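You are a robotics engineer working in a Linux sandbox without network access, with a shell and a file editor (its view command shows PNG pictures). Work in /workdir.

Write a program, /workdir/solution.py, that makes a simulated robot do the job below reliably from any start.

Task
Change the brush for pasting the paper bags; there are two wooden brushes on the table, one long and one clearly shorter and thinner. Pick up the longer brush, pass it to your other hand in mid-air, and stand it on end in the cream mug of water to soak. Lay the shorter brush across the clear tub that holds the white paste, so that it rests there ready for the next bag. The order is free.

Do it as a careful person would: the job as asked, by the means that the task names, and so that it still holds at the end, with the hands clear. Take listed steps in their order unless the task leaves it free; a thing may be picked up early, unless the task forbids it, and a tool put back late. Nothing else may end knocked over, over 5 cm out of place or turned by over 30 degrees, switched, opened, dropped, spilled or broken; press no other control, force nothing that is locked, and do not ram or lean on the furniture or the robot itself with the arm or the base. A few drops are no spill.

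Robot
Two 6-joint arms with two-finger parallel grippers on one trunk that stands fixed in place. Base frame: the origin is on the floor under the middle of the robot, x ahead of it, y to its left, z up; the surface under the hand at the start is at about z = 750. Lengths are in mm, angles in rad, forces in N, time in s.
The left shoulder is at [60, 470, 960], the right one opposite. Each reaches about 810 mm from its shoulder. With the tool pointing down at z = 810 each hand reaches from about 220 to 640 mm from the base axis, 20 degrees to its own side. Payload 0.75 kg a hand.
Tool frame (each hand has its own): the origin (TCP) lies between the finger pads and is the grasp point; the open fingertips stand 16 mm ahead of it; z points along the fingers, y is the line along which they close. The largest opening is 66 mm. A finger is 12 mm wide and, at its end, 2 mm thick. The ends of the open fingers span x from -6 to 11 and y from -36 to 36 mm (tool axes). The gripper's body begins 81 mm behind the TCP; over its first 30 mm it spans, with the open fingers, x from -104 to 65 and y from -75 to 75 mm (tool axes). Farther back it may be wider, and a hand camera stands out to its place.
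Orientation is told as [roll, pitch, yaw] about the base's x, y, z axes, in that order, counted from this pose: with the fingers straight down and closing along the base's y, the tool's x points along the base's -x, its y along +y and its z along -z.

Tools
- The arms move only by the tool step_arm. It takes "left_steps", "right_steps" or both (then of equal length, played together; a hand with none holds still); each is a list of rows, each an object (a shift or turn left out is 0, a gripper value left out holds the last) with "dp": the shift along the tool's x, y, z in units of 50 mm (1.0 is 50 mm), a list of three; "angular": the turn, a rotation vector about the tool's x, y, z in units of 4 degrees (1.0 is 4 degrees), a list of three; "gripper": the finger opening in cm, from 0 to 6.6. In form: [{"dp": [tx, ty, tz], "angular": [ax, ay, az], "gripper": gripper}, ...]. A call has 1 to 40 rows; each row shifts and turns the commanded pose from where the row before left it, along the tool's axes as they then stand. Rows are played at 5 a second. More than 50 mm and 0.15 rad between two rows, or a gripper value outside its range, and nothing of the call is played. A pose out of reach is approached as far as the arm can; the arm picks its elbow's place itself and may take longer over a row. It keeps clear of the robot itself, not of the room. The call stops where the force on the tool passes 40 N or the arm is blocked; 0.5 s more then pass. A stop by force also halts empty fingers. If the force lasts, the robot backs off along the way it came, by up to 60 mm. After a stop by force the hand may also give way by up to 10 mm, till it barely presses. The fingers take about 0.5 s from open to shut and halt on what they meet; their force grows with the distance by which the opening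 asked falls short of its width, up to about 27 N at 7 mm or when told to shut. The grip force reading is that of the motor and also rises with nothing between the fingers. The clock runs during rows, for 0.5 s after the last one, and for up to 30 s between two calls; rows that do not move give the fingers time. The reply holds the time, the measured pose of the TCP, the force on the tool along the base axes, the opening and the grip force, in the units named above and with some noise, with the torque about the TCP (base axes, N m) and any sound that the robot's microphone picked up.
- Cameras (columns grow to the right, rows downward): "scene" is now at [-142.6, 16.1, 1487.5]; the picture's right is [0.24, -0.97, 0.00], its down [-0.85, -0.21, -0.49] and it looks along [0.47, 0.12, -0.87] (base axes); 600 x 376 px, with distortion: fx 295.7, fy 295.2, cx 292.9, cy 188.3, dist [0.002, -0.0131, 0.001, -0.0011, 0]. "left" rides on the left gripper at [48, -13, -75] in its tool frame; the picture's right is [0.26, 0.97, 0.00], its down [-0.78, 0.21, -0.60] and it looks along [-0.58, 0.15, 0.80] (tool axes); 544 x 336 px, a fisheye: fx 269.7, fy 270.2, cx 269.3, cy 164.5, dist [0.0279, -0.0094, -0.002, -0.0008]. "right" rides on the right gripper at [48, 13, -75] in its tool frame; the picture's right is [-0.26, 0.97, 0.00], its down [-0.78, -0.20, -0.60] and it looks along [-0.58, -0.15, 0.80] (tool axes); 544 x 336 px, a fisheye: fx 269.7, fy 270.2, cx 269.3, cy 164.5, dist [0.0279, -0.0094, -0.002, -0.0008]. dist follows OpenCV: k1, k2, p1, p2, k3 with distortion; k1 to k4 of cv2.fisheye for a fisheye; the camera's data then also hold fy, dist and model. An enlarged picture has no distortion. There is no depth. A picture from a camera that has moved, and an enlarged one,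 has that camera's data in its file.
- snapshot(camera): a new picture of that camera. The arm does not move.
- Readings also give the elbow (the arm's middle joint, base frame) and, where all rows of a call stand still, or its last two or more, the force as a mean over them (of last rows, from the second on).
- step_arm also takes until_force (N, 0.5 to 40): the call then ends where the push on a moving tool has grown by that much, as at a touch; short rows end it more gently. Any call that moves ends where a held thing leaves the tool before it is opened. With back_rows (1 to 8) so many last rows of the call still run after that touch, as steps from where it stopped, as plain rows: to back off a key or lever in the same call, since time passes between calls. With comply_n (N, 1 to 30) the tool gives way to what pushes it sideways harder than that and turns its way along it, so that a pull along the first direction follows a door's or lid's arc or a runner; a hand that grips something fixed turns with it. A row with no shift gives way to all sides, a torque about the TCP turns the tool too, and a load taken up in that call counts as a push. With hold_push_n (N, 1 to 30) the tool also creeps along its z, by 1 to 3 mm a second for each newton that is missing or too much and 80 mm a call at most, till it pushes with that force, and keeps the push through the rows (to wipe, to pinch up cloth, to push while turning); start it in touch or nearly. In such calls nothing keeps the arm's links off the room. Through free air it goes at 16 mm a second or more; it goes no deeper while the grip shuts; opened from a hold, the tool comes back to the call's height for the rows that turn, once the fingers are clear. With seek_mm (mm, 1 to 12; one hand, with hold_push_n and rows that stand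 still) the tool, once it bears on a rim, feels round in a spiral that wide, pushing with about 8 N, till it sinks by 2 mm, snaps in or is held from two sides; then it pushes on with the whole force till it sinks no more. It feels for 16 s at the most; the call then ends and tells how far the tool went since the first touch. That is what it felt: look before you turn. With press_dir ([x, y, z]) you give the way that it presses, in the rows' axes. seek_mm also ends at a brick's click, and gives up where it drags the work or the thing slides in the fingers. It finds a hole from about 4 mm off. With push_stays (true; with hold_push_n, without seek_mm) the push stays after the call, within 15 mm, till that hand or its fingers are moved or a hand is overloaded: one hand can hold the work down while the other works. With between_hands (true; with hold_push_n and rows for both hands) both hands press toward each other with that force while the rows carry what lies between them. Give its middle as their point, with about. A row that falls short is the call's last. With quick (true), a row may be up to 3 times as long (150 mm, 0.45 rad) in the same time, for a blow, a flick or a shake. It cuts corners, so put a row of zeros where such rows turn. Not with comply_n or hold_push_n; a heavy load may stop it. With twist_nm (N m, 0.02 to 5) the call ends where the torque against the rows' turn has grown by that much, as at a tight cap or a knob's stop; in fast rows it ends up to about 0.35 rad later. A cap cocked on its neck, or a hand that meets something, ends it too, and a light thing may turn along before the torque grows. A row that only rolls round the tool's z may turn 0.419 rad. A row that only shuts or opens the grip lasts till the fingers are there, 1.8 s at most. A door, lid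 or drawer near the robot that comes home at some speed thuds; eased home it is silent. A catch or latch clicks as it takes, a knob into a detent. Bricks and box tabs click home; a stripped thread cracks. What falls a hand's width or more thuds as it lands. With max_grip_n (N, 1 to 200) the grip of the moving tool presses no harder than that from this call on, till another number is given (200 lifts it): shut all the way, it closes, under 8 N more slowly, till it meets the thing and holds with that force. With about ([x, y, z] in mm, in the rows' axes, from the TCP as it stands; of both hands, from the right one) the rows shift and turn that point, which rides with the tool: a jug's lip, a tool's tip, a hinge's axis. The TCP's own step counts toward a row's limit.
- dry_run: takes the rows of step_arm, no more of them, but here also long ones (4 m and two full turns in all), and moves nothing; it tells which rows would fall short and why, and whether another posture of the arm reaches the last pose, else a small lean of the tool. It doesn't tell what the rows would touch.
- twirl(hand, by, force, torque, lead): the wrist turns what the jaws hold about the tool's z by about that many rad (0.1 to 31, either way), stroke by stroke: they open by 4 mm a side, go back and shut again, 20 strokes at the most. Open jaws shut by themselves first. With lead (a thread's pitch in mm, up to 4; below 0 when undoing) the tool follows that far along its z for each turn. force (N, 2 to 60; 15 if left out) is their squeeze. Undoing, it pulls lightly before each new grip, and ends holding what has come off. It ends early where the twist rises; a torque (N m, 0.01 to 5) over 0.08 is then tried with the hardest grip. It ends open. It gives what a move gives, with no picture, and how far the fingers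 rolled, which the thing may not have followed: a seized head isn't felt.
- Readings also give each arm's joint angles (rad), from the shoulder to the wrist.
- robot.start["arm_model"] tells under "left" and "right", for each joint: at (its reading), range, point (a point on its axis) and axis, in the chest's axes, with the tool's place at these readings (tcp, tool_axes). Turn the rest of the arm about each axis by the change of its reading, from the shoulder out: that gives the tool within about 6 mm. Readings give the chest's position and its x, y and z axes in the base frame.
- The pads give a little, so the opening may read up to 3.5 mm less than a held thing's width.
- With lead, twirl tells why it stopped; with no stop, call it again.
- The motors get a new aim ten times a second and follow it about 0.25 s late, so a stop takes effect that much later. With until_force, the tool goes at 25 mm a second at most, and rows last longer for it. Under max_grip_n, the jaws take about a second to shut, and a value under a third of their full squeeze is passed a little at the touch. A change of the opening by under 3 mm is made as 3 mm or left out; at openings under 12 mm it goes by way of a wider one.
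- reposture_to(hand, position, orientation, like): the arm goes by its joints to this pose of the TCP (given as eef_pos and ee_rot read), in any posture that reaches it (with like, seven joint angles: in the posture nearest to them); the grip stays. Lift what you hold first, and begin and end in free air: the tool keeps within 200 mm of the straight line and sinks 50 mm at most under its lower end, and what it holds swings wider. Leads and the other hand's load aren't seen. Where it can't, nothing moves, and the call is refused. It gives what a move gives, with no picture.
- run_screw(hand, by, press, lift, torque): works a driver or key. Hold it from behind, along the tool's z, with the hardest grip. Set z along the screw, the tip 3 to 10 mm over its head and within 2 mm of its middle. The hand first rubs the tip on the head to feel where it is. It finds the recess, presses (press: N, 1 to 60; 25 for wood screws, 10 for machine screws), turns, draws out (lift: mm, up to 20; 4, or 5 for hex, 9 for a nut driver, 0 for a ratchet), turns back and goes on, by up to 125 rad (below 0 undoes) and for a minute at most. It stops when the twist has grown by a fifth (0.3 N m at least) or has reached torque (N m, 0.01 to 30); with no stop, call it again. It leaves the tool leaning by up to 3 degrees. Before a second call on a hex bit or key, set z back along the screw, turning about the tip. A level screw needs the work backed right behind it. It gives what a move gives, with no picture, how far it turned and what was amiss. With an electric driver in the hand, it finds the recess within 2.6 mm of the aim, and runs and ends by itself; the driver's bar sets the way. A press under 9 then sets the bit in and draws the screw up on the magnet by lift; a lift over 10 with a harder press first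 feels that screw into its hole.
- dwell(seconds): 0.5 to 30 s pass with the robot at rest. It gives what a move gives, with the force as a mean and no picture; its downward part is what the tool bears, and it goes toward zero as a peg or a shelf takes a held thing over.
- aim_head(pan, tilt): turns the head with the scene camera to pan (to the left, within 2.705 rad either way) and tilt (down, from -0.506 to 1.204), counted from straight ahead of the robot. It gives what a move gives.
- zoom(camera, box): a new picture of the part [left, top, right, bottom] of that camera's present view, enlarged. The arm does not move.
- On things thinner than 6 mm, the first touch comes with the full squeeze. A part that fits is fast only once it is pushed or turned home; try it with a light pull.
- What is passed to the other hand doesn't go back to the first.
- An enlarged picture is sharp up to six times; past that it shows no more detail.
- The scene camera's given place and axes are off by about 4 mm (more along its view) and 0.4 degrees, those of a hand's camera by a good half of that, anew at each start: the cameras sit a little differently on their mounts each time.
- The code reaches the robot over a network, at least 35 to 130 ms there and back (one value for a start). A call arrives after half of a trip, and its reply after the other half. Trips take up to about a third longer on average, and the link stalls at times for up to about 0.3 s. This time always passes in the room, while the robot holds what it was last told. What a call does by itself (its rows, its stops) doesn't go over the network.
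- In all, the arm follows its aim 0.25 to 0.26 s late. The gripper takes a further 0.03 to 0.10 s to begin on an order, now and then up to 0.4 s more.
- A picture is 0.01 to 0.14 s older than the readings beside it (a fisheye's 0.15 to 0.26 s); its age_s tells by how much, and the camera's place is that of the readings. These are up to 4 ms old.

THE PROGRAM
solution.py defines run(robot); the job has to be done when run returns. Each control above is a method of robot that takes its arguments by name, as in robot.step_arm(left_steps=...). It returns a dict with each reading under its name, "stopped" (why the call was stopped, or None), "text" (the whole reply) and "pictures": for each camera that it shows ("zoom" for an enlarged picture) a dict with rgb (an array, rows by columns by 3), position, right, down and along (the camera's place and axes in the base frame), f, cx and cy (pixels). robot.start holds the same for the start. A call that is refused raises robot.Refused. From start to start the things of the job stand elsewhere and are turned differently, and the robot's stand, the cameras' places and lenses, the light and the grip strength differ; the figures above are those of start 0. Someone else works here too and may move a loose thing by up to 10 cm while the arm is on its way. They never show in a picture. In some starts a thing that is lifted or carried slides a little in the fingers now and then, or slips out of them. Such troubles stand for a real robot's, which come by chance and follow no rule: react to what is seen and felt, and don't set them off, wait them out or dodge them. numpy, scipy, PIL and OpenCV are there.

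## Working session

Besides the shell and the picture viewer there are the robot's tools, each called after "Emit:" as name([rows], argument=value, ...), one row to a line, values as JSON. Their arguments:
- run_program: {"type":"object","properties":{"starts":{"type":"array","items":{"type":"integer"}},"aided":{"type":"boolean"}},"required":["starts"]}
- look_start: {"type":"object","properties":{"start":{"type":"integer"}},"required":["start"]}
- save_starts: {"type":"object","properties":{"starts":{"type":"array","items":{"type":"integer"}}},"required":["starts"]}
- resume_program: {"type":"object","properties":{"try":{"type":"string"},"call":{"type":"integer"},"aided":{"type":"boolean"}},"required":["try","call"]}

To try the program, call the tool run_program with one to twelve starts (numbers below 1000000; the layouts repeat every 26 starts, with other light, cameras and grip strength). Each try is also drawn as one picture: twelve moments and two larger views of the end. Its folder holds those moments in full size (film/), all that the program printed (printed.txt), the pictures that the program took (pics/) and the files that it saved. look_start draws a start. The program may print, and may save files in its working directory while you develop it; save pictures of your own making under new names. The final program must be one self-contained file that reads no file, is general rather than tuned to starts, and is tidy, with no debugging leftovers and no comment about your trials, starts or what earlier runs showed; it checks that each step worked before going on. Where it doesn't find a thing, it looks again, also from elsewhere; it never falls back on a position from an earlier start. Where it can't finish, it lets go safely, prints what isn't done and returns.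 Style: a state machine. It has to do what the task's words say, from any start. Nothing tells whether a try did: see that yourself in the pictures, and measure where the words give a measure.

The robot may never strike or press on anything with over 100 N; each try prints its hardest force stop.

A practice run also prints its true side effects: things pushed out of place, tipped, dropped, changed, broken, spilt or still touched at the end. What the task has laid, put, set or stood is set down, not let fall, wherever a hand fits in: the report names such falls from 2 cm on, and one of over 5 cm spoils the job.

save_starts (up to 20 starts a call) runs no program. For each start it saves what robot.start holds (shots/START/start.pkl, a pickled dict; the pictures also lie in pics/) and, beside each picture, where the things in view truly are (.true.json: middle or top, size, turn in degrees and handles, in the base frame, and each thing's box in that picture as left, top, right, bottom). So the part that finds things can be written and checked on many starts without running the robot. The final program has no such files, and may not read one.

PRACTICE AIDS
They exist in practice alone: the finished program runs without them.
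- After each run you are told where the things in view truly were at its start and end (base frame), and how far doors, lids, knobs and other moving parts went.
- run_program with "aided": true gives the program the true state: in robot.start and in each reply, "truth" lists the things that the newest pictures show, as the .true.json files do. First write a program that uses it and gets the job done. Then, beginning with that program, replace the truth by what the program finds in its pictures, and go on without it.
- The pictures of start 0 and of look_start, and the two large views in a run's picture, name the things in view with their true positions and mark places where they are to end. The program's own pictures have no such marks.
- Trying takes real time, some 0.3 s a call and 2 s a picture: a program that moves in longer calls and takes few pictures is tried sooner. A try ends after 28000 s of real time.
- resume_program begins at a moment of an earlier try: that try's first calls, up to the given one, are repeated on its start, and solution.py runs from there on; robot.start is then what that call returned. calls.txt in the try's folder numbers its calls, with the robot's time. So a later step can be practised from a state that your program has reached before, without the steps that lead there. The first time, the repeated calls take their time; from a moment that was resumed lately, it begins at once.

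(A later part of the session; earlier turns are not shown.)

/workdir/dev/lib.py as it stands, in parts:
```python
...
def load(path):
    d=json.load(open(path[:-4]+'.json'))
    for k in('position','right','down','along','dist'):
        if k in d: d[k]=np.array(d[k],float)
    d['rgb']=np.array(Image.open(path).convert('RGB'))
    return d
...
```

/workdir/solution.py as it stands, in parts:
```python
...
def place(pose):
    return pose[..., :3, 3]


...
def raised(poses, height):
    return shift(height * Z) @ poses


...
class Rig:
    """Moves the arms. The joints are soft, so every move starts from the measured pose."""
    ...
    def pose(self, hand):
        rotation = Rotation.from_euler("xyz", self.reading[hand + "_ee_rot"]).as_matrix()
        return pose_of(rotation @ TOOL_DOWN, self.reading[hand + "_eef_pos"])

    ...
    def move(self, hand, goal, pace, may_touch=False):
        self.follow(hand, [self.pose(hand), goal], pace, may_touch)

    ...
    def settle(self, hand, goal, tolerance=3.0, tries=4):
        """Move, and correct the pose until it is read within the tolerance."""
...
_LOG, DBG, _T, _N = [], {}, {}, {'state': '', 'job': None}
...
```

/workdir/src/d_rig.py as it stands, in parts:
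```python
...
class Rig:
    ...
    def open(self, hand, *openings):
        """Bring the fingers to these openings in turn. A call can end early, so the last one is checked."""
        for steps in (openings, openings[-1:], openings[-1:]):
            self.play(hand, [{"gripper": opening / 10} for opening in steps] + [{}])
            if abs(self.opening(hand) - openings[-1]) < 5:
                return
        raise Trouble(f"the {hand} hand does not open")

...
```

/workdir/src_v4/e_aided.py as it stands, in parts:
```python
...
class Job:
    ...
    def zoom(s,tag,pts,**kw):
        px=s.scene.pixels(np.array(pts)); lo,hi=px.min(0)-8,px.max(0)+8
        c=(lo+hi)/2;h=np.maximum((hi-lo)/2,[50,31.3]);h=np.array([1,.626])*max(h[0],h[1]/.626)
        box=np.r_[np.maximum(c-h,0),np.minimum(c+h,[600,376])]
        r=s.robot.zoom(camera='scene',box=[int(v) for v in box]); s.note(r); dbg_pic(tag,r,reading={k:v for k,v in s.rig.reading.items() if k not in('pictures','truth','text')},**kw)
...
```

View /workdir/dev/o.png

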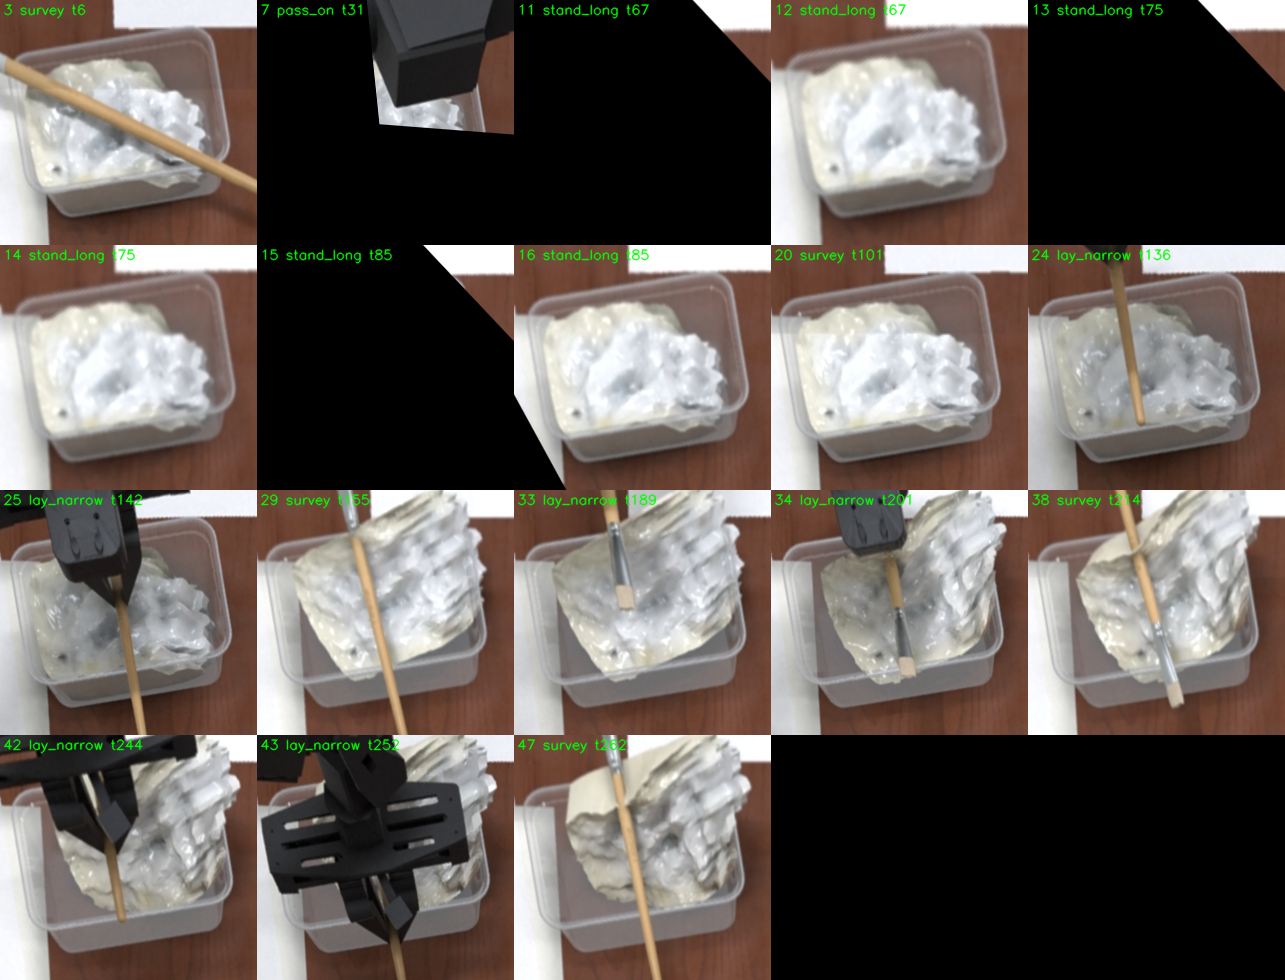

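```bash
cd /workdir && sed -n 68,92p runs/031_start177/calls.txt | cut -c1-200; python3 - <<'E'
import json,glob
for f in sorted(glob.glob('/workdir/shots/*/pics/*scene*.true.json'))[:26]:
    d=json.load(open(f)); d=d if isinstance(d,list) else d.get('things',d)
    T={t['name']:t for t in d}
    print(f.split('/')[3], {k:v for k,v in T.get('starch paste',{}).items() if k not in('name','box')}, T['paste tub']['centre'],T['paste tub']['yaw'])
E
```

```text
68 117.3 s step_arm
69 119.1 s step_arm
70 120.5 s step_arm
71 121.9 s step_arm
72 122.1 s snapshot
73 123.3 s step_arm
74 125.0 s step_arm
75 126.6 s step_arm
76 129.2 s step_arm
77 134.1 s step_arm
78 135.5 s step_arm
79 136.8 s aim_head
80 136.9 s zoom
81 139.6 s step_arm
82 142.0 s step_arm
83 143.2 s aim_head
84 143.3 s zoom
85 146.7 s step_arm
86 149.3 s step_arm
87 155.1 s step_arm
88 156.4 s aim_head
89 156.5 s zoom
90 156.6 s zoom
91 156.8 s zoom
92 156.9 s zoom
0 {'centre': [424.0, 77.0, 769.0], 'corners': [[475.0, 28.0, 765.0], [456.0, 144.0, 762.0], [378.0, 132.0, 763.0], [389.0, 13.0, 771.0]], 'top_z': 794.0} [429.0, 63.0, 778.0] -81.0
1 {'centre': [374.0, 77.0, 769.0], 'corners': [[425.0, 28.0, 765.0], [406.0, 144.0, 762.0], [328.0, 132.0, 763.0], [339.0, 13.0, 771.0]], 'top_z': 794.0} [379.0, 64.0, 778.0] -81.0
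10 {'centre': [474.0, 127.0, 769.0], 'corners': [[525.0, 78.0, 765.0], [506.0, 194.0, 762.0], [428.0, 182.0, 763.0], [439.0, 63.0, 771.0]], 'top_z': 794.0} [479.0, 114.0, 778.0] -81.0
11 {'centre': [424.0, 177.0, 769.0], 'corners': [[475.0, 128.0, 765.0], [456.0, 244.0, 762.0], [378.0, 232.0, 763.0], [389.0, 113.0, 771.0]], 'top_z': 794.0} [429.0, 164.0, 778.0] -81.0
12 {'centre': [424.0, 77.0, 769.0], 'corners': [[475.0, 28.0, 765.0], [456.0, 144.0, 762.0], [378.0, 132.0, 763.0], [389.0, 13.0, 771.0]], 'top_z': 794.0} [429.0, 64.0, 778.0] -81.0
13 {'centre': [524.0, 177.0, 769.0], 'corners': [[575.0, 128.0, 765.0], [556.0, 244.0, 762.0], [478.0, 232.0, 763.0], [489.0, 113.0, 771.0]], 'top_z': 794.0} [529.0, 164.0, 778.0] -81.0
14 {'centre': [424.0, 177.0, 769.0], 'corners': [[475.0, 128.0, 765.0], [456.0, 244.0, 762.0], [378.0, 232.0, 763.0], [389.0, 113.0, 771.0]], 'top_z': 794.0} [429.0, 163.0, 778.0] -81.0
15 {'centre': [474.0, 27.0, 769.0], 'corners': [[525.0, -22.0, 765.0], [506.0, 94.0, 762.0], [428.0, 82.0, 763.0], [439.0, -37.0, 771.0]], 'top_z': 794.0} [479.0, 13.0, 778.0] -81.0
16 {'centre': [424.0, 77.0, 769.0], 'corners': [[475.0, 28.0, 765.0], [456.0, 144.0, 762.0], [378.0, 132.0, 763.0], [389.0, 13.0, 771.0]], 'top_z': 794.0} [429.0, 63.0, 778.0] -81.0
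17 {'centre': [524.0, 177.0, 769.0], 'corners': [[575.0, 128.0, 765.0], [556.0, 244.0, 762.0], [478.0, 232.0, 763.0], [489.0, 113.0, 771.0]], 'top_z': 794.0} [529.0, 163.0, 778.0] -81.0
18 {'centre': [474.0, 127.0, 769.0], 'corners': [[525.0, 78.0, 765.0], [506.0, 194.0, 762.0], [428.0, 182.0, 763.0], [439.0, 63.0, 771.0]], 'top_z': 794.0} [479.0, 113.0, 778.0] -81.0
19 {'centre': [374.0, 177.0, 769.0], 'corners': [[425.0, 128.0, 765.0], [406.0, 244.0, 762.0], [328.0, 232.0, 763.0], [339.0, 113.0, 771.0]], 'top_z': 794.0} [379.0, 164.0, 778.0] -81.0
2 {'centre': [424.0, 177.0, 769.0], 'corners': [[475.0, 128.0, 765.0], [456.0, 244.0, 762.0], [378.0, 232.0, 763.0], [389.0, 113.0, 771.0]], 'top_z': 794.0} [429.0, 163.0, 778.0] -81.0
20 {'centre': [424.0, 177.0, 769.0], 'corners': [[475.0, 128.0, 765.0], [456.0, 244.0, 762.0], [378.0, 232.0, 763.0], [389.0, 113.0, 771.0]], 'top_z': 794.0} [429.0, 163.0, 778.0] -81.0
21 {'centre': [424.0, 177.0, 769.0], 'corners': [[475.0, 128.0, 765.0], [456.0, 244.0, 762.0], [378.0, 232.0, 763.0], [389.0, 113.0, 771.0]], 'top_z': 794.0} [429.0, 163.0, 778.0] -81.0
22 {'centre': [424.0, 77.0, 769.0], 'corners': [[475.0, 28.0, 765.0], [456.0, 144.0, 762.0], [378.0, 132.0, 763.0], [389.0, 13.0, 771.0]], 'top_z': 794.0} [429.0, 64.0, 778.0] -81.0
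23 {'centre': [424.0, 77.0, 769.0], 'corners': [[475.0, 28.0, 765.0], [456.0, 144.0, 762.0], [378.0, 132.0, 763.0], [389.0, 13.0, 771.0]], 'top_z': 794.0} [429.0, 64.0, 778.0] -81.0
24 {} [629.0, 163.0, 778.0] -81.0
25 {'centre': [424.0, 177.0, 769.0], 'corners': [[475.0, 128.0, 765.0], [456.0, 244.0, 762.0], [378.0, 232.0, 763.0], [389.0, 113.0, 771.0]], 'top_z': 794.0} [429.0, 164.0, 778.0] -81.0
3 {'centre': [273.0, 355.0, 769.0], 'corners': [[343.0, 357.0, 765.0], [247.0, 425.0, 763.0], [201.0, 360.0, 762.0], [293.0, 285.0, 771.0]], 'top_z': 794.0} [282.0, 349.0, 778.0] -35.0
4 {'centre': [374.0, 127.0, 769.0], 'corners': [[425.0, 78.0, 765.0], [406.0, 194.0, 762.0], [328.0, 182.0, 763.0], [339.0, 63.0, 771.0]], 'top_z': 794.0} [379.0, 114.0, 778.0] -81.0
5 {'centre': [474.0, 127.0, 769.0], 'corners': [[525.0, 78.0, 765.0], [506.0, 194.0, 762.0], [428.0, 182.0, 763.0], [439.0, 63.0, 771.0]], 'top_z': 794.0} [479.0, 114.0, 778.0] -81.0
6 {'centre': [424.0, 177.0, 769.0], 'corners': [[475.0, 128.0, 765.0], [456.0, 244.0, 762.0], [378.0, 232.0, 763.0], [389.0, 113.0, 771.0]], 'top_z': 794.0} [429.0, 163.0, 778.0] -81.0
7 {'centre': [474.0, 27.0, 769.0], 'corners': [[525.0, -22.0, 765.0], [506.0, 94.0, 762.0], [428.0, 82.0, 763.0], [439.0, -37.0, 771.0]], 'top_z': 794.0} [479.0, 14.0, 778.0] -81.0
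8 {'centre': [424.0, 77.0, 769.0], 'corners': [[475.0, 28.0, 765.0], [456.0, 144.0, 762.0], [378.0, 132.0, 763.0], [389.0, 13.0, 771.0]], 'top_z': 794.0} [429.0, 64.0, 778.0] -81.0
9 {} [419.0, -188.0, 778.0] -126.0
```

```bash
cd /workdir && cat src/b_view.py; cat build.sh; cat dev/x_drop.py
```

```text
# ---------------------------------------------------------------- pictures

def tints(rgb):
    """How red and how yellow colours are, whatever their brightness."""
    logs = np.log(rgb + 6.0)
    return logs[..., 0] - logs[..., 1], logs[..., 1] - logs[..., 2]


def colour_cast(rgb):
    """The factors by which a camera tints white and grey things."""
    red, yellow = tints(rgb)
    neutral = (np.abs(red) < 0.2) & (np.abs(yellow) < 0.2) & (rgb[..., 1] > 90) & (rgb.max(-1) < 245)
    if neutral.mean() < 0.02:
        return np.ones(3)
    return np.exp([np.median(red[neutral]), 0, -np.median(yellow[neutral])])


def developed(rgb, cast):
    """A picture without its colour cast, and with the colour restored that bright places lose."""
    plain = (rgb + 25 * (rgb / 255) ** 6) / cast
    red, green, blue = np.moveaxis(plain, -1, 0)
    plain[..., 0] = np.where(rgb[..., 0] > 248, np.maximum(red, green * (green / (blue + 1)) ** 0.6), red)
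    return cv2.GaussianBlur(plain.astype(np.float32), (0, 0), 0.6)


def within(value, low, high, soft):
    return np.clip(np.minimum(value - low, high - value) / soft + 0.5, 0, 1)


def looks_like(rgb, hues, strengths):
    red, yellow = tints(rgb)
    return (within(np.arctan2(yellow, red) / DEG, *hues, 6) * within(np.hypot(red, yellow), *strengths, 0.04)
            * within(rgb[..., 0], 35, np.inf, 15))


def wooden(rgb):
    return looks_like(rgb, (47, 69), (0.25, 0.56))


def bare(rgb):
    """How much colours look like the table's top."""
    return looks_like(rgb, (10, 43), (0.33, 1.0))


def creamy(rgb):
    return looks_like(rgb, (44, 95), (0.08, 0.30))


class View:
    """A picture with the camera that took it."""

    def __init__(self, picture, cast):
        self.rgb = developed(picture["rgb"], cast)
        self.eye = np.asarray(picture["position"], float)
        self.axes = np.array([picture["right"], picture["down"], picture["along"]], float)
        self.focal = np.array([picture["f"], picture.get("fy", picture["f"])])
        self.centre = np.array([picture["cx"], picture["cy"]])
        self.fisheye = picture["dist"] if picture.get("model") == "fisheye" else None

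    def pixels(self, points):
        local = (points - self.eye) @ self.axes.T
        off_axis, depth = np.linalg.norm(local[..., :2], axis=-1) + 1e-9, local[..., 2]
        if self.fisheye is None:
            scale = 1 / np.maximum(depth, 1e-3)
        else:
            angle = np.minimum(np.arctan2(off_axis, depth), 1.4)
            scale = angle * np.polyval([*self.fisheye[::-1], 1], angle ** 2) / off_axis
        return scaled(scale, local[..., :2]) * self.focal + self.centre

    def colours(self, points):
        """What the picture shows at these points; black where they are outside it."""
        pixels = self.pixels(points).astype(np.float32).reshape(-1, points.shape[-2], 2)
        parts = [cv2.remap(self.rgb, pixels[i:i + 30000], None, cv2.INTER_LINEAR)
                 for i in range(0, len(pixels), 30000)]
        return np.concatenate(parts).reshape(points.shape)

    def at_height(self, rays, z):
        return self.eye + scaled((z - self.eye[2]) / rays[..., 2], rays)

    def align(self, seen, known):
        """Correct the camera's axes so that what it shows at one point is seen at the other."""
        self.axes = carry(swivel(seen - self.eye, known - self.eye), self.axes)


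def stitched(pictures):
    """One picture from enlarged parts of the same view."""
    focal = max(part["f"] for part in pictures)
    corners = np.array([(np.array([(0, 0), part["rgb"].shape[1::-1]]) - [part["cx"], part["cy"]]) * focal / part["f"]
                        for part in pictures])
    centre = -corners.min((0, 1))
    width, height = (corners.max((0, 1)) + centre).astype(int)
    rgb = np.zeros((height, width, 3), np.uint8)
    for part, (origin, _) in zip(pictures, corners + centre):
        scale = focal / part["f"]
        cv2.warpAffine(np.ascontiguousarray(part["rgb"]), np.array([[scale, 0, origin[0]], [0, scale, origin[1]]]),
                       (width, height), rgb, cv2.INTER_LINEAR, cv2.BORDER_TRANSPARENT)
    return dict(pictures[0], rgb=rgb, f=focal, cx=centre[0], cy=centre[1])


def level_grid(middle, reach, step):
    """Points round middle at its height, with x along the first index and y along the second."""
    offsets = [np.arange(-half, half + step / 2, step) for half in np.broadcast_to(reach, 2)]
    return middle + np.stack(np.meshgrid(*offsets, [0.0], indexing="ij"), axis=-1)[:, :, 0]
#!/bin/sh
cd /workdir/src
if [ "$1" = final ]; then cat a_base.py b_view.py b_find.py c_plan.py d_rig.py e_job.py | grep -v '#DBG' > ../solution.py
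else cat a_base.py b_view.py b_find.py c_plan.py d_rig.py e_job.py x_dbg.py > ../solution.py; fi
python3 -m py_compile ../solution.py && wc -l ../solution.py

# test hook: drop the held brush at a chosen point
_SCEN = SCENARIOS
_follow, _done = Rig.follow, []
def _hook(self, hand, poses, pace, may_touch=False):
    key = int(self.robot.start['left_eef_pos'][0] * 10 + self.robot.start['right_eef_pos'][1] * 10) % len(_SCEN)
    st, share = _SCEN[key]
    if not _done and _N['state'] == st and hand in self.held and len(poses) > 3:
        _done.append(1); print('HOOK', st, share)
        k = max(1, int(len(poses) * share) - 1)
        _follow(self, hand, poses[:k + 1], pace)
        self.robot.step_arm(**{hand + '_steps': [{'gripper': 2.5}, {}]})
        self.play(hand, [{'gripper': 0}, {}])
    return _follow(self, hand, poses, pace, may_touch)
Rig.follow = _hook
```

```bash
cd /workdir && cat > dev/t_paste.py <<'E'

def _show(robot, tag):
    r = robot.zoom(camera="scene", box=[200, 100, 400, 280])
    T = {t['name']: t for t in r['truth']}
    p = T.get('starch paste', {})
    print(tag, f"t{r['time']:.1f}", 'tcp', r['left_eef_pos'], 'F', r['left_ft_force'], 'paste', p.get('centre'), p.get('top_z'), p.get('corners'), 'nb', T.get('narrow brush', {}).get('centre'), T.get('narrow brush', {}).get('foot_top_z'), 'tub', T.get('paste tub', {}).get('centre'))

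def run(robot):
    _N['job'] = None
    rig = Rig(robot)
    _show(robot, 'start')
    for _ in range(2):
        robot.dwell(seconds=2); _show(robot, 'dwell')
    rig.open('left', 16); _show(robot, 'open16')
    rig.open('left', 26); _show(robot, 'open26')
    robot.dwell(seconds=2); _show(robot, 'dwell')
    for _ in range(4):
        rig.move('left', raised(rig.pose('left'), 18), 12.0); _show(robot, 'up')
    robot.dwell(seconds=4); _show(robot, 'dwell')
E
./build.sh && cat dev/t_paste.py >> solution.py
```

```text
1639 ../solution.py
```

Emit:
resume_program(try="031_start177", call=84, aided=true)

```text
start 177: the program crashed; ended at 143 s after 1 calls; force stops 0; side effects: narrow brush is still touched; picture: runs/032_start177/film.png
truly, at the start (base frame, mm): paste brush middle [414.0, 163.0, 811.0], turned 64.0 degrees; mug middle [475.0, -87.0, 797.0], turned -176.0 degrees; narrow brush middle [243.0, 82.0, 755.0], turned 109.0 degrees; paste tub middle [429.0, 164.0, 778.0], turned -81.0 degrees; bone folder middle [442.0, -189.0, 753.0], turned -18.0 degrees; starch paste middle [424.0, 177.0, 769.0]; half-made paper bag middle [368.0, 458.0, 754.0]; card mat middle [375.0, 462.0, 750.0], its own corners [[238.0, 691.0, 750.0], [226.0, 238.0, 750.0], [509.0, 251.0, 750.0], [525.0, 668.0, 750.0]], 100% lying open; paper sheet under the former middle [366.0, 492.0, 751.0], its own corners [[213.0, 718.0, 750.0], [224.0, 249.0, 751.0], [519.0, 289.0, 751.0], [508.0, 710.0, 750.0]], 100% lying open; cardboard former middle [453.0, 459.0, 753.0], turned -90.0 degrees; spare blank middle [681.0, -34.0, 751.0], its own corners [[551.0, 178.0, 751.0], [546.0, -242.0, 751.0], [811.0, -245.0, 751.0], [816.0, 175.0, 751.0]], 100%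 lying open; spare blank middle [683.0, -37.0, 752.0], its own corners [[555.0, 175.0, 752.0], [546.0, -245.0, 752.0], [811.0, -250.0, 752.0], [820.0, 170.0, 752.0]], 100% lying open; spare blank middle [683.0, -35.0, 750.0], its own corners [[556.0, 178.0, 750.0], [546.0, -242.0, 750.0], [811.0, -248.0, 751.0], [821.0, 171.0, 750.0]], 100% lying open; spare blank middle [684.0, -28.0, 751.0], its own corners [[549.0, 181.0, 751.0], [554.0, -239.0, 751.0], [819.0, -236.0, 751.0], [814.0, 184.0, 751.0]], 100% lying open; spare blank middle [687.0, -40.0, 750.0], its own corners [[550.0, 167.0, 750.0], [561.0, -253.0, 750.0], [825.0, -246.0, 750.0], [814.0, 174.0, 750.0]], 100% lying open; spare blank middle [689.0, -28.0, 751.0], its own corners [[553.0, 180.0, 751.0], [560.0, -240.0, 751.0], [825.0, -235.0, 751.0], [818.0, 185.0, 751.0]], 100% lying open
truly, at the end (base frame, mm): paste brush middle [555.0, -107.0, 902.0], turned 160.0 degrees; mug middle [475.0, -87.0, 797.0], turned -176.0 degrees; narrow brush middle [411.0, 162.0, 812.0], turned 9.0 degrees; paste tub middle [428.0, 164.0, 778.0], turned -81.0 degrees; starch paste middle [427.0, 173.0, 770.0]; cardboard former middle [453.0, 459.0, 753.0], turned -90.0 degrees; half-made paper bag middle [368.0, 458.0, 754.0]; card mat middle [375.0, 462.0, 750.0], its own corners [[238.0, 691.0, 750.0], [226.0, 238.0, 750.0], [509.0, 251.0, 750.0], [525.0, 668.0, 750.0]], 100% lying open; spare blank middle [684.0, -28.0, 751.0], its own corners [[549.0, 181.0, 751.0], [554.0, -239.0, 751.0], [819.0, -236.0, 751.0], [814.0, 184.0, 751.0]], 100% lying open; spare blank middle [681.0, -34.0, 751.0], its own corners [[551.0, 178.0, 751.0], [546.0, -242.0, 751.0], [811.0, -245.0, 751.0], [816.0, 175.0, 751.0]],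 100% lying open; small paper sheet middle [731.0, 273.0, 751.0], its own corners [[655.0, 342.0, 751.0], [648.0, 212.0, 751.0], [808.0, 203.0, 751.0], [815.0, 333.0, 751.0]], 100% lying open; spare blank middle [689.0, -28.0, 751.0], its own corners [[553.0, 180.0, 751.0], [560.0, -240.0, 751.0], [825.0, -235.0, 751.0], [818.0, 185.0, 751.0]], 100% lying open; spare blank middle [683.0, -35.0, 750.0], its own corners [[556.0, 178.0, 750.0], [546.0, -242.0, 750.0], [811.0, -248.0, 751.0], [821.0, 171.0, 750.0]], 100% lying open; spare blank middle [683.0, -37.0, 752.0], its own corners [[555.0, 175.0, 752.0], [546.0, -245.0, 752.0], [811.0, -250.0, 752.0], [820.0, 170.0, 752.0]], 100% lying open; small paper sheet middle [733.0, 274.0, 751.0], its own corners [[653.0, 339.0, 751.0], [654.0, 209.0, 751.0], [814.0, 210.0, 751.0], [813.0, 340.0, 751.0]], 100% lying open; small paper sheet middle [735.0, 277.0, 751.0], its own corners [[654.0, 340.0, 751.0], [656.0, 210.0, 751.0], [816.0, 213.0, 751.0], [814.0, 343.0, 751.0]], 100% lying open
Traceback (most recent call last):
  File "solution.py", line 1650, in run
    _show(robot, 'start')
    ~~~~~^^^^^^^^^^^^^^^^
  File "solution.py", line 1645, in _show
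    print(tag, f"t{r['time']:.1f}", 'tcp', r['left_eef_pos'], 'F', r['left_ft_force'], 'paste', p.get('centre'), p.get('top_z'), p.get('corners'), 'nb', T.get('narrow brush', {}).get('centre'), T.get('narrow brush', {}).get('foot_top_z'), 'tub', T.get('paste tub', {}).get('centre'))
                   ~^^^^^^^^
KeyError: 'time'
```

```bash
cd /workdir && cat > dev/t_paste.py <<'E'

def _show(robot, tag):
    r = robot.zoom(camera="scene", box=[200, 100, 400, 280])
    T = {t['name']: t for t in r['truth']}
    p = T.get('starch paste', {})
    print(tag, 'paste', p.get('centre'), p.get('top_z'), [c[2] for c in p.get('corners', [])], 'nb', T.get('narrow brush', {}).get('centre'), T.get('narrow brush', {}).get('foot_top_z'), 'tub', T.get('paste tub', {}).get('centre'))

def run(robot):
    _N['job'] = None
    _show(robot, 'start')
    rig = Rig(robot); rig.reading = robot.dwell(seconds=0.5)
    for _ in range(2):
        robot.dwell(seconds=2); _show(robot, 'dwell')
    rig.open('left', 16); _show(robot, 'open16')
    rig.open('left', 26); _show(robot, 'open26')
    robot.dwell(seconds=2); _show(robot, 'dwell')
    for _ in range(4):
        rig.move('left', raised(rig.pose('left'), 18), 12.0); _show(robot, 'up')
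    robot.dwell(seconds=4); _show(robot, 'dwell')
E
./build.sh && cat dev/t_paste.py >> solution.py
```

```text
1639 ../solution.py
```

Emit:
resume_program(try="031_start177", call=84, aided=true)

```text
start 177: the program ran to its end; ended at 168 s after 22 calls; force stops 0; side effects: none; picture: runs/033_start177/film.png
truly, at the start (base frame, mm): paste brush middle [414.0, 163.0, 811.0], turned 64.0 degrees; mug middle [475.0, -87.0, 797.0], turned -176.0 degrees; narrow brush middle [243.0, 82.0, 755.0], turned 109.0 degrees; paste tub middle [429.0, 164.0, 778.0], turned -81.0 degrees; bone folder middle [442.0, -189.0, 753.0], turned -18.0 degrees; starch paste middle [424.0, 177.0, 769.0]; half-made paper bag middle [368.0, 458.0, 754.0]; card mat middle [375.0, 462.0, 750.0], its own corners [[238.0, 691.0, 750.0], [226.0, 238.0, 750.0], [509.0, 251.0, 750.0], [525.0, 668.0, 750.0]], 100% lying open; paper sheet under the former middle [366.0, 492.0, 751.0], its own corners [[213.0, 718.0, 750.0], [224.0, 249.0, 751.0], [519.0, 289.0, 751.0], [508.0, 710.0, 750.0]], 100% lying open; cardboard former middle [453.0, 459.0, 753.0], turned -90.0 degrees; spare blank middle [681.0, -34.0, 751.0], its own corners [[551.0, 178.0, 751.0], [546.0, -242.0, 751.0], [811.0, -245.0, 751.0], [816.0, 175.0, 751.0]], 100% lying open; spare blank middle [683.0, -37.0, 752.0], its own corners [[555.0, 175.0, 752.0], [546.0, -245.0, 752.0], [811.0, -250.0, 752.0], [820.0, 170.0, 752.0]], 100% lying open; spare blank middle [683.0, -35.0, 750.0], its own corners [[556.0, 178.0, 750.0], [546.0, -242.0, 750.0], [811.0, -248.0, 751.0], [821.0, 171.0, 750.0]], 100% lying open; spare blank middle [684.0, -28.0, 751.0], its own corners [[549.0, 181.0, 751.0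], [554.0, -239.0, 751.0], [819.0, -236.0, 751.0], [814.0, 184.0, 751.0]], 100% lying open; spare blank middle [687.0, -40.0, 750.0], its own corners [[550.0, 167.0, 750.0], [561.0, -253.0, 750.0], [825.0, -246.0, 750.0], [814.0, 174.0, 750.0]], 100% lying open; spare blank middle [689.0, -28.0, 751.0], its own corners [[553.0, 180.0, 751.0], [560.0, -240.0, 751.0], [825.0, -235.0, 751.0], [818.0, 185.0, 751.0]], 100% lying open
truly, at the end (base frame, mm): paste brush middle [555.0, -107.0, 902.0], turned 160.0 degrees; mug middle [475.0, -87.0, 797.0], turned -176.0 degrees; narrow brush middle [404.0, 166.0, 819.0], turned 12.0 degrees; paste tub middle [428.0, 164.0, 778.0], turned -81.0 degrees; starch paste middle [454.0, 153.0, 790.0]; half-made paper bag middle [368.0, 458.0, 754.0]; cardboard former middle [453.0, 459.0, 753.0], turned -90.0 degrees; card mat middle [375.0, 462.0, 750.0], its own corners [[238.0, 691.0, 750.0], [226.0, 238.0, 750.0], [509.0, 251.0, 750.0], [525.0, 668.0, 750.0]], 100% lying open; paper sheet under the former middle [366.0, 492.0, 751.0], its own corners [[213.0, 718.0, 750.0], [224.0, 249.0, 751.0], [519.0, 289.0, 751.0], [508.0, 710.0, 750.0]], 100% lying open; small paper sheet middle [731.0, 273.0, 751.0], its own corners [[655.0, 342.0, 751.0], [648.0, 212.0, 751.0], [808.0, 203.0, 751.0], [815.0, 333.0, 751.0]], 100% lying open; spare blank middle [684.0, -28.0, 751.0], its own corners [[549.0, 181.0, 751.0], [554.0, -239.0, 751.0], [819.0, -236.0, 751.0], [814.0, 184.0, 751.0]], 100% lying open; spare blank middle [681.0, -34.0, 751.0], its own corners [[551.0, 178.0, 751.0], [546.0, -242.0, 751.0], [811.0, -245.0, 751.0], [816.0, 175.0, 751.0]], 100% lying open; small paper sheet middle [733.0, 274.0, 751.0], its own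 corners [[653.0, 339.0, 751.0], [654.0, 209.0, 751.0], [814.0, 210.0, 751.0], [813.0, 340.0, 751.0]], 100% lying open; spare blank middle [689.0, -28.0, 751.0], its own corners [[553.0, 180.0, 751.0], [560.0, -240.0, 751.0], [825.0, -235.0, 751.0], [818.0, 185.0, 751.0]], 100% lying open; spare blank middle [683.0, -35.0, 750.0], its own corners [[556.0, 178.0, 750.0], [546.0, -242.0, 750.0], [811.0, -248.0, 751.0], [821.0, 171.0, 750.0]], 100% lying open; small paper sheet middle [735.0, 277.0, 751.0], its own corners [[654.0, 340.0, 751.0], [656.0, 210.0, 751.0], [816.0, 213.0, 751.0], [814.0, 343.0, 751.0]], 100% lying open
start paste [427.0, 173.0, 770.0] 795.0 [766.0, 765.0, 762.0, 771.0] nb [411.0, 162.0, 812.0] [803.0, 821.0] tub [428.0, 164.0, 778.0]
dwell paste [433.0, 160.0, 772.0] 804.0 [776.0, 769.0, 760.0, 769.0] nb [411.0, 162.0, 811.0] [804.0, 818.0] tub [428.0, 164.0, 778.0]
dwell paste [436.0, 154.0, 774.0] 811.0 [768.0, 772.0, 759.0, 768.0] nb [411.0, 163.0, 810.0] [804.0, 817.0] tub [428.0, 164.0, 778.0]
open16 paste [436.0, 154.0, 774.0] 811.0 [769.0, 773.0, 784.0, 768.0] nb [411.0, 161.0, 810.0] [805.0, 815.0] tub [428.0, 164.0, 778.0]
open26 paste [436.0, 154.0, 774.0] 811.0 [769.0, 773.0, 784.0, 768.0] nb [411.0, 161.0, 810.0] [805.0, 815.0] tub [428.0, 164.0, 778.0]
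dwell paste [436.0, 154.0, 774.0] 811.0 [769.0, 773.0, 784.0, 768.0] nb [411.0, 161.0, 810.0] [805.0, 815.0] tub [428.0, 164.0, 778.0]
up paste [438.0, 153.0, 776.0] 816.0 [774.0, 777.0, 782.0, 769.0] nb [409.0, 161.0, 812.0] [802.0, 821.0] tub [428.0, 164.0, 778.0]
up paste [442.0, 153.0, 780.0] 823.0 [787.0, 784.0, 778.0, 770.0] nb [406.0, 163.0, 815.0] [796.0, 833.0] tub [428.0, 164.0, 778.0]
up paste [447.0, 152.0, 785.0] 832.0 [805.0, 789.0, 775.0, 773.0] nb [405.0, 164.0, 817.0] [790.0, 844.0] tub [428.0, 164.0, 778.0]
up paste [452.0, 153.0, 788.0] 840.0 [815.0, 792.0, 772.0, 778.0] nb [405.0, 165.0, 819.0] [786.0, 851.0] tub [428.0, 164.0, 778.0]
dwell paste [454.0, 153.0, 790.0] 842.0 [819.0, 792.0, 770.0, 780.0] nb [404.0, 166.0, 819.0] [785.0, 853.0] tub [428.0, 164.0, 778.0]
```

```bash
cd /workdir && cat > dev/t_paste.py <<'E'

def _show(robot, tag, rig):
    r = robot.zoom(camera="scene", box=[200, 100, 400, 280])
    T = {t['name']: t for t in r['truth']}
    p = T.get('starch paste', {})
    print(tag, place(rig.pose('left')), 'paste', p.get('centre'), p.get('top_z'), [c[2] for c in p.get('corners', [])], 'nb', T.get('narrow brush', {}).get('centre'), T.get('narrow brush', {}).get('foot_top_z'), 'tub', T.get('paste tub', {}).get('centre'))

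def run(robot):
    _N['job'] = None
    rig = Rig(robot); rig.reading = robot.dwell(seconds=0.5)
    _show(robot, 'start', rig)
    pose = rig.pose('left')
    for z in (890, 870, 855, 845, 838, 832, 826):
        rig.settle('left', raised(pose, z - pose[2, 3]), 2.0, 2); _show(robot, 'down', rig)
        rig.reading = robot.dwell(seconds=3); _show(robot, 'dwell', rig)
E
./build.sh && cat dev/t_paste.py >> solution.py
```

```text
1639 ../solution.py
```

Emit:
resume_program(try="031_start177", call=80, aided=true)

```text
start 177: the program ran to its end; ended at 181 s after 34 calls; force stops 0; side effects: narrow brush is still touched; picture: runs/034_start177/film.png
truly, at the start (base frame, mm): paste brush middle [414.0, 163.0, 811.0], turned 64.0 degrees; mug middle [475.0, -87.0, 797.0], turned -176.0 degrees; narrow brush middle [243.0, 82.0, 755.0], turned 109.0 degrees; paste tub middle [429.0, 164.0, 778.0], turned -81.0 degrees; bone folder middle [442.0, -189.0, 753.0], turned -18.0 degrees; starch paste middle [424.0, 177.0, 769.0]; half-made paper bag middle [368.0, 458.0, 754.0]; card mat middle [375.0, 462.0, 750.0], its own corners [[238.0, 691.0, 750.0], [226.0, 238.0, 750.0], [509.0, 251.0, 750.0], [525.0, 668.0, 750.0]], 100% lying open; paper sheet under the former middle [366.0, 492.0, 751.0], its own corners [[213.0, 718.0, 750.0], [224.0, 249.0, 751.0], [519.0, 289.0, 751.0], [508.0, 710.0, 750.0]], 100% lying open; cardboard former middle [453.0, 459.0, 753.0], turned -90.0 degrees; spare blank middle [681.0, -34.0, 751.0], its own corners [[551.0, 178.0, 751.0], [546.0, -242.0, 751.0], [811.0, -245.0, 751.0], [816.0, 175.0, 751.0]], 100% lying open; spare blank middle [683.0, -37.0, 752.0], its own corners [[555.0, 175.0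, 752.0], [546.0, -245.0, 752.0], [811.0, -250.0, 752.0], [820.0, 170.0, 752.0]], 100% lying open; spare blank middle [683.0, -35.0, 750.0], its own corners [[556.0, 178.0, 750.0], [546.0, -242.0, 750.0], [811.0, -248.0, 751.0], [821.0, 171.0, 750.0]], 100% lying open; spare blank middle [684.0, -28.0, 751.0], its own corners [[549.0, 181.0, 751.0], [554.0, -239.0, 751.0], [819.0, -236.0, 751.0], [814.0, 184.0, 751.0]], 100% lying open; spare blank middle [687.0, -40.0, 750.0], its own corners [[550.0, 167.0, 750.0], [561.0, -253.0, 750.0], [825.0, -246.0, 750.0], [814.0, 174.0, 750.0]], 100% lying open; spare blank middle [689.0, -28.0, 751.0], its own corners [[553.0, 180.0, 751.0], [560.0, -240.0, 751.0], [825.0, -235.0, 751.0], [818.0, 185.0, 751.0]], 100% lying open
truly, at the end (base frame, mm): paste brush middle [555.0, -107.0, 902.0], turned 160.0 degrees; mug middle [475.0, -87.0, 797.0], turned -176.0 degrees; narrow brush middle [411.0, 169.0, 811.0], turned 10.0 degrees; paste tub middle [428.0, 164.0, 778.0], turned -81.0 degrees; starch paste middle [429.0, 171.0, 770.0]; cardboard former middle [453.0, 459.0, 753.0], turned -90.0 degrees; half-made paper bag middle [368.0, 458.0, 754.0]; card mat middle [375.0, 462.0, 750.0], its own corners [[238.0, 691.0, 750.0], [226.0, 238.0, 750.0], [509.0, 251.0, 750.0], [525.0, 668.0, 750.0]], 100% lying open; paper sheet under the former middle [366.0, 492.0, 751.0], its own corners [[213.0, 718.0, 750.0], [224.0, 249.0, 751.0], [519.0, 289.0, 751.0], [508.0, 710.0, 750.0]], 100% lying open; small paper sheet middle [731.0, 273.0, 751.0], its own corners [[655.0, 342.0, 751.0], [648.0, 212.0, 751.0], [808.0, 203.0, 751.0], [815.0, 333.0, 751.0]], 100% lying open; small paper sheet middle [733.0, 274.0, 751.0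], its own corners [[653.0, 339.0, 751.0], [654.0, 209.0, 751.0], [814.0, 210.0, 751.0], [813.0, 340.0, 751.0]], 100% lying open; spare blank middle [684.0, -28.0, 751.0], its own corners [[549.0, 181.0, 751.0], [554.0, -239.0, 751.0], [819.0, -236.0, 751.0], [814.0, 184.0, 751.0]], 100% lying open; spare blank middle [681.0, -34.0, 751.0], its own corners [[551.0, 178.0, 751.0], [546.0, -242.0, 751.0], [811.0, -245.0, 751.0], [816.0, 175.0, 751.0]], 100% lying open; small paper sheet middle [735.0, 277.0, 751.0], its own corners [[654.0, 340.0, 751.0], [656.0, 210.0, 751.0], [816.0, 213.0, 751.0], [814.0, 343.0, 751.0]], 100% lying open; small paper sheet middle [738.0, 269.0, 750.0], its own corners [[660.0, 337.0, 750.0], [656.0, 207.0, 750.0], [815.0, 202.0, 750.0], [820.0, 332.0, 750.0]], 100% lying open; spare blank middle [689.0, -28.0, 751.0], its own corners [[553.0, 180.0, 751.0], [560.0, -240.0, 751.0], [825.0, -235.0, 751.0], [818.0, 185.0, 751.0]], 100% lying open
start [421.8 169.7 918.1] paste [426.0, 176.0, 770.0] 794.0 [765.0, 763.0, 763.0, 771.0] nb [412.0, 168.0, 907.0] [889.0, 924.0] tub [428.0, 164.0, 778.0]
down [422.  169.5 889.5] paste [426.0, 176.0, 770.0] 794.0 [765.0, 763.0, 763.0, 771.0] nb [412.0, 167.0, 878.0] [861.0, 896.0] tub [428.0, 164.0, 778.0]
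dwell [421.3 170.  888.4] paste [426.0, 176.0, 770.0] 794.0 [765.0, 763.0, 763.0, 771.0] nb [411.0, 168.0, 877.0] [860.0, 895.0] tub [428.0, 164.0, 778.0]
down [421.1 169.5 868.5] paste [426.0, 176.0, 770.0] 794.0 [765.0, 763.0, 763.0, 771.0] nb [411.0, 167.0, 857.0] [840.0, 875.0] tub [428.0, 164.0, 778.0]
dwell [420.9 169.3 868.1] paste [426.0, 176.0, 770.0] 794.0 [765.0, 763.0, 763.0, 771.0] nb [411.0, 167.0, 857.0] [839.0, 874.0] tub [428.0, 164.0, 778.0]
down [422.4 169.6 853.5] paste [426.0, 176.0, 770.0] 794.0 [765.0, 763.0, 763.0, 771.0] nb [412.0, 167.0, 843.0] [825.0, 860.0] tub [428.0, 164.0, 778.0]
dwell [421.8 169.9 852.9] paste [426.0, 176.0, 770.0] 794.0 [765.0, 763.0, 763.0, 771.0] nb [412.0, 168.0, 842.0] [824.0, 860.0] tub [428.0, 164.0, 778.0]
down [421.6 169.5 846.9] paste [426.0, 176.0, 770.0] 794.0 [765.0, 763.0, 763.0, 771.0] nb [412.0, 167.0, 836.0] [818.0, 853.0] tub [428.0, 164.0, 778.0]
dwell [421.  169.6 845.6] paste [426.0, 176.0, 770.0] 794.0 [765.0, 763.0, 763.0, 771.0] nb [411.0, 168.0, 834.0] [817.0, 852.0] tub [428.0, 164.0, 778.0]
down [422.  169.2 839.2] paste [426.0, 176.0, 770.0] 794.0 [765.0, 763.0, 763.0, 771.0] nb [412.0, 167.0, 828.0] [811.0, 845.0] tub [428.0, 164.0, 778.0]
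dwell [421.4 169.5 838. ] paste [426.0, 176.0, 770.0] 794.0 [765.0, 763.0, 763.0, 771.0] nb [412.0, 167.0, 827.0] [810.0, 844.0] tub [428.0, 164.0, 778.0]
down [421.8 169.8 831.1] paste [426.0, 176.0, 770.0] 794.0 [765.0, 763.0, 763.0, 771.0] nb [412.0, 168.0, 820.0] [803.0, 837.0] tub [428.0, 164.0, 778.0]
dwell [421.3 170.3 830. ] paste [426.0, 176.0, 770.0] 794.0 [765.0, 763.0, 763.0, 771.0] nb [411.0, 168.0, 819.0] [801.0, 836.0] tub [428.0, 164.0, 778.0]
down [421.3 170.6 825.2] paste [426.0, 175.0, 770.0] 794.0 [765.0, 763.0, 762.0, 771.0] nb [411.0, 169.0, 812.0] [802.0, 823.0] tub [428.0, 164.0, 778.0]
dwell [421.1 170.8 823.7] paste [429.0, 171.0, 770.0] 797.0 [767.0, 766.0, 761.0, 770.0] nb [411.0, 169.0, 811.0] [803.0, 819.0] tub [428.0, 164.0, 778.0]
```

```bash
cd /workdir && sed -n '/STATE stand_long/,/STATE pick_narrow/p' runs/031_start160/dbg.txt | cut -c1-170; grep -n "mug \[" runs/031_start160/dbg.txt
```

```text
STATE stand_long t61 cpu5
  plan cost 2.5 s 104
      t69 r n28 p[ 468.4  -98.9 1157.4] q[ 22  22  76  87  74 106] F[-18  -8  -5] w5.5 g30.5 
    pic#12 zoom
    pic#13 zoom
    mug share 0.88 ring 1.00
    mug share 0.90 ring 1.00
    mugs [ 384.9 -124.6  845. ] [ 382.5 -132.8  845. ]
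    measure n55 whole[0 1] n83 whole[1 1] misfit 5.0 bias -0.02 d [-10.8   8.4  10.1] a [-3.3 -3.9]
  held mid[ 443.7 -107.6 1108.8] yaw-153.3 el-69.2 TRUE [449.0, -113.0, 1105.0] yaw-155.0 el67 foot943.0
  TIPERR [ 0.9 -1.   4.3] true [  5.1  -5.  100.1]
  tip over mug [  6.   -6.  104.4] lean 21
      t75 r n9 p[ 465.3  -93.5 1081.7] q[23 25 86 91 73 92] F[3 0 6] w5.5 g30.2 
      t76 r n4 p[ 463.3  -92.9 1077.2] q[23 25 86 92 73 92] F[3 1 5] w5.5 g29.5 
    pic#14 zoom
    pic#15 zoom
    mug share 0.88 ring 0.97
    mug share 0.92 ring 0.96
    mugs [ 385.  -124.7  845. ] [ 382.5 -132.7  845. ]
    measure n70 whole[0 1] n85 whole[1 1] misfit 4.0 bias 0.02 d [ 0.8 -3.2 -0.3] a [1.2 0.2]
  held mid[ 440.1 -101.5 1027.2] yaw-155.6 el-68.0 TRUE [442.0, -107.0, 1024.0] yaw-157.0 el67 foot863.0
  TIPERR [ 2.1 -1.5  4.6] true [-4.   2.3 19.6]
  tip over mug [-2.   0.8 24.2] lean 22
      t85 r n15 p[449.7 -99.1 966.7] q[23 34 96 97 74 73] F[3 1 6] w5.5 g30.5 
    pic#16 zoom
    pic#17 zoom
    mug share 0.90 ring 0.95
    mug share 0.89 ring 0.93
    mugs [ 385.1 -124.5  845. ] [ 382.5 -132.3  845. ]
    measure n84 whole[1 1] n84 whole[1 1] misfit 3.8 bias 0.11 d [-0.5  0.9 -0.2] a [-0.7  0.2]
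  held mid[ 426.4 -107.6  917.3] yaw-155.8 el-68.6 TRUE [429.0, -113.0, 916.0] yaw-158.0 el67 foot755.0
  TIPERR [ 3.3 -1.9  1.9] true [-17.5  -2.7 -88.4]
  tip in mug [-14.1  -4.7 -86.5]
      t92 r n11 p[449.9 -99.2 966.6] q[23 34 96 97 74 73] F[-1  0  0] w63.5 g0.2 
      t95 r n11 p[ 459.1 -182.3  957.1] q[ 12  33 100  90  83  72] F[15  5 -8] w63.5 g0.1 
STATE survey t95 cpu7
      t100 r n21 p[ 339.8 -472.3 1084.8] q[ -1 -15 102   1  93  -1] F[14  0  7] w63.5 g0.1 
    pic#18 zoom
    pic#19 zoom
    pic#20 zoom
    pic#21 zoom
    mug share 0.91 ring 0.92
    tub score 0.95 paste 1.00 3960
    standing score 1.00 towards 264 veer 0 lean 34
    handle 1 narrow brush n58 whole[1 1] tufts[0. 1.] misfit 2.9 bias -0.21 mid[ 242.9 -110.8  755. ] yaw91.0 el0.0
    handle 1 narrow brush n58 whole[1 1] tufts[1. 0.] misfit 52.9 bias 0.13 mid[ 244.  -173.8  755. ] yaw-89.0 el0.0
  mug [ 386.8 -130.4  845. ] 2 TRUE [377.0, -128.0, 797.0] yaw156.0 foot750.0
  tub [370. 119. 806.] 99 TRUE [379.0, 114.0, 778.0] yaw-81.0 foot750.0
  long mid[ 380.2 -194.   898.4] yaw84.0 el-56.0 TRUE [385.0, -199.0, 898.0] yaw84.0 el55 foot754.0
  narrow mid[ 242.9 -110.8  755. ] yaw91.0 el0.0 TRUE [250.0, -111.0, 755.0] yaw91.0 el1 foot748.0
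STATE pick_narrow t100 cpu9
15:  mug [ 382.3 -128.8  845. ] 2 TRUE [372.0, -128.0, 797.0] yaw165.0 foot750.0
81:  tip over mug [  6.   -6.  104.4] lean 21
92:  tip over mug [-2.   0.8 24.2] lean 22
102:  tip in mug [-14.1  -4.7 -86.5]
116:  mug [ 386.8 -130.4  845. ] 2 TRUE [377.0, -128.0, 797.0] yaw156.0 foot750.0
170:  mug [ 386.9 -130.4  845. ] 2 TRUE [377.0, -128.0, 797.0] yaw156.0 foot750.0
```

```bash
cd /workdir && grep -n -B12 -A12 "TROUBLE" runs/031_start185/dbg.txt | cut -c1-220; grep -n "tub \[" runs/031_start185/dbg.txt
```

```text
92-    pic#17 zoom
93-    mug share 0.78 ring 0.83
94-    mug share 0.91 ring 0.85
95-    mugs [427.3 168.1 845. ] [441.3 165.1 845. ]
96-    measure n59 whole[1 0] n59 whole[1 0] misfit 5.4 bias 0.17 d [ 2.1 -3.1  5.5] a [ 0.1 -2.1]
97-  held mid[459.9 122.9 921.7] yaw113.7 el-68.1 TRUE [451.0, 130.0, 915.0] yaw119.0 el66 foot754.0
98-  TIPERR [4.4 1.9 7.4] true [ -4.4  12.7 -88.9]
99-  tip in mug [ -0.   14.7 -81.5]
100-      t87 r n11 p[466.1 121.3 949. ] q[  66   56   59 -115   46  -32] F[-2 -3  1] w16.4 g0.1 
101-   NOTE right hand out of reach, approached as far as the arm can: row 1 (row 1: the arm can't take that pose from this posture; short by 0.0 mm and 0.052 rad)
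102-      t88 r n2 p[466.2 121.2 948.9] q[  66   56   59 -115   46  -32] F[-2 -3  0] w66.0 g0.0 
103-      t91 r n11 p[381.2  86.9 903. ] q[  74   50   81 -119   59  -19] F[  7  18 -11] w66.0 g0.1 
104:  TROUBLE the right arm did not get where it was sent
105-STATE recover t91 cpu9
106-STATE survey t91 cpu9
107-      t98 r n30 p[ 340.9 -476.1 1076.5] q[ -3 -14 102   3  93  -4] F[12  0  4] w66.0 g0.0 
108-    pic#18 zoom
109-    pic#19 zoom
110-    pic#20 zoom
111-    pic#21 zoom
112-    mug share 0.89 ring 0.89
113-    tub score 0.90 paste 1.00 3183
114-    standing score 1.00 towards 294 veer 0 lean 34
115-    handle 1 narrow brush n50 whole[1 0] tufts[0.  0.1] misfit 13.9 bias -0.11 mid[246.3 175.9 755. ] yaw138.0 el0.0
116-    handle 1 narrow brush n50 whole[0 1] tufts[0.1 0. ] misfit 35.1 bias -0.27 mid[293.1 133.8 755. ] yaw-42.0 el0.0
--
121-STATE pick_narrow t98 cpu11
122-  plan left cost 2.0+1.2 s 125 z [-0.  -0.1 -1. ]
123-      t104 l n2 p[ 342.6  472.6 1077.2] q[  1 -14 102  -1  93   1] F[ 3 -1 -3] w38.2 g0.0 
124-      t108 l n14 p[257.6 183.5 854. ] q[-54  10 119  -3  49 -10] F[ 2 -1  6] w38.2 g0.1 
125-      t109 l n5 p[247.4 179.8 831.5] q[-55  13 121  -5  46  -9] F[ 2 -1  6] w38.2 g0.1 
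126-    pic#22 left
127-    measure n57 whole[1 0] misfit 2.9 bias 0.24 d [ 2.5 -3.6  4.2] a [5.  0.7]
128-  standoff 65.0 error [ 1.7 -1.8  4.8] moved [-4.5 -1.2 -4. ]
129-      t111 l n6 p[240.2 174.1 789.4] q[-56  19 122  -7  37  -4] F[ 3 -4  7] w38.2 g0.0 
130-      t112 l n4 p[241.8 177.9 788.1] q[-56  19 123  -7  37  -3] F[-1  0  4] w38.2 g0.0 
131-    pic#23 left
132-    measure n38 whole[1 1] misfit 27.8 bias 0.63 d [-7.3 52.1  1.5] a [ 4.2 -7.1]
133:  TROUBLE the narrow brush is no longer where it was
134-STATE recover t112 cpu13
135-      t115 l n8 p[241.3 187.2 830.4] q[-55  13 121  -5  47  -4] F[ -2   2 -11] w38.2 g0.1 
136-STATE survey t115 cpu13
137-      t118 l n14 p[ 338.3  473.2 1073.7] q[  2 -15 103  -2  92   2] F[ 1 -1 -9] w38.2 g0.0 
138-    pic#24 zoom
139-    pic#25 zoom
140-    pic#26 zoom
141-    pic#27 zoom
142-    mug share 0.88 ring 0.89
143-    tub score 0.90 paste 1.00 3203
144-    standing score 1.00 towards 294 veer 0 lean 34
145-    handle 1 narrow brush n58 whole[1 0] tufts[0.  0.3] misfit 12.2 bias -0.15 mid[265.1 231.  755. ] yaw130.0 el0.0
16:  tub [292.1 343.2 806. ] 144 TRUE [282.0, 349.0, 778.0] yaw-35.0 foot750.0
118:  tub [288.6 347.2 806. ] 144 TRUE [282.0, 349.0, 778.0] yaw-35.0 foot750.0
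148:  tub [288.6 347.1 806. ] 144 TRUE [282.0, 349.0, 778.0] yaw-35.0 foot750.0
201:  tub [291.4 350.9 806. ] 144 TRUE [283.0, 352.0, 778.0] yaw-37.0 foot750.0
```

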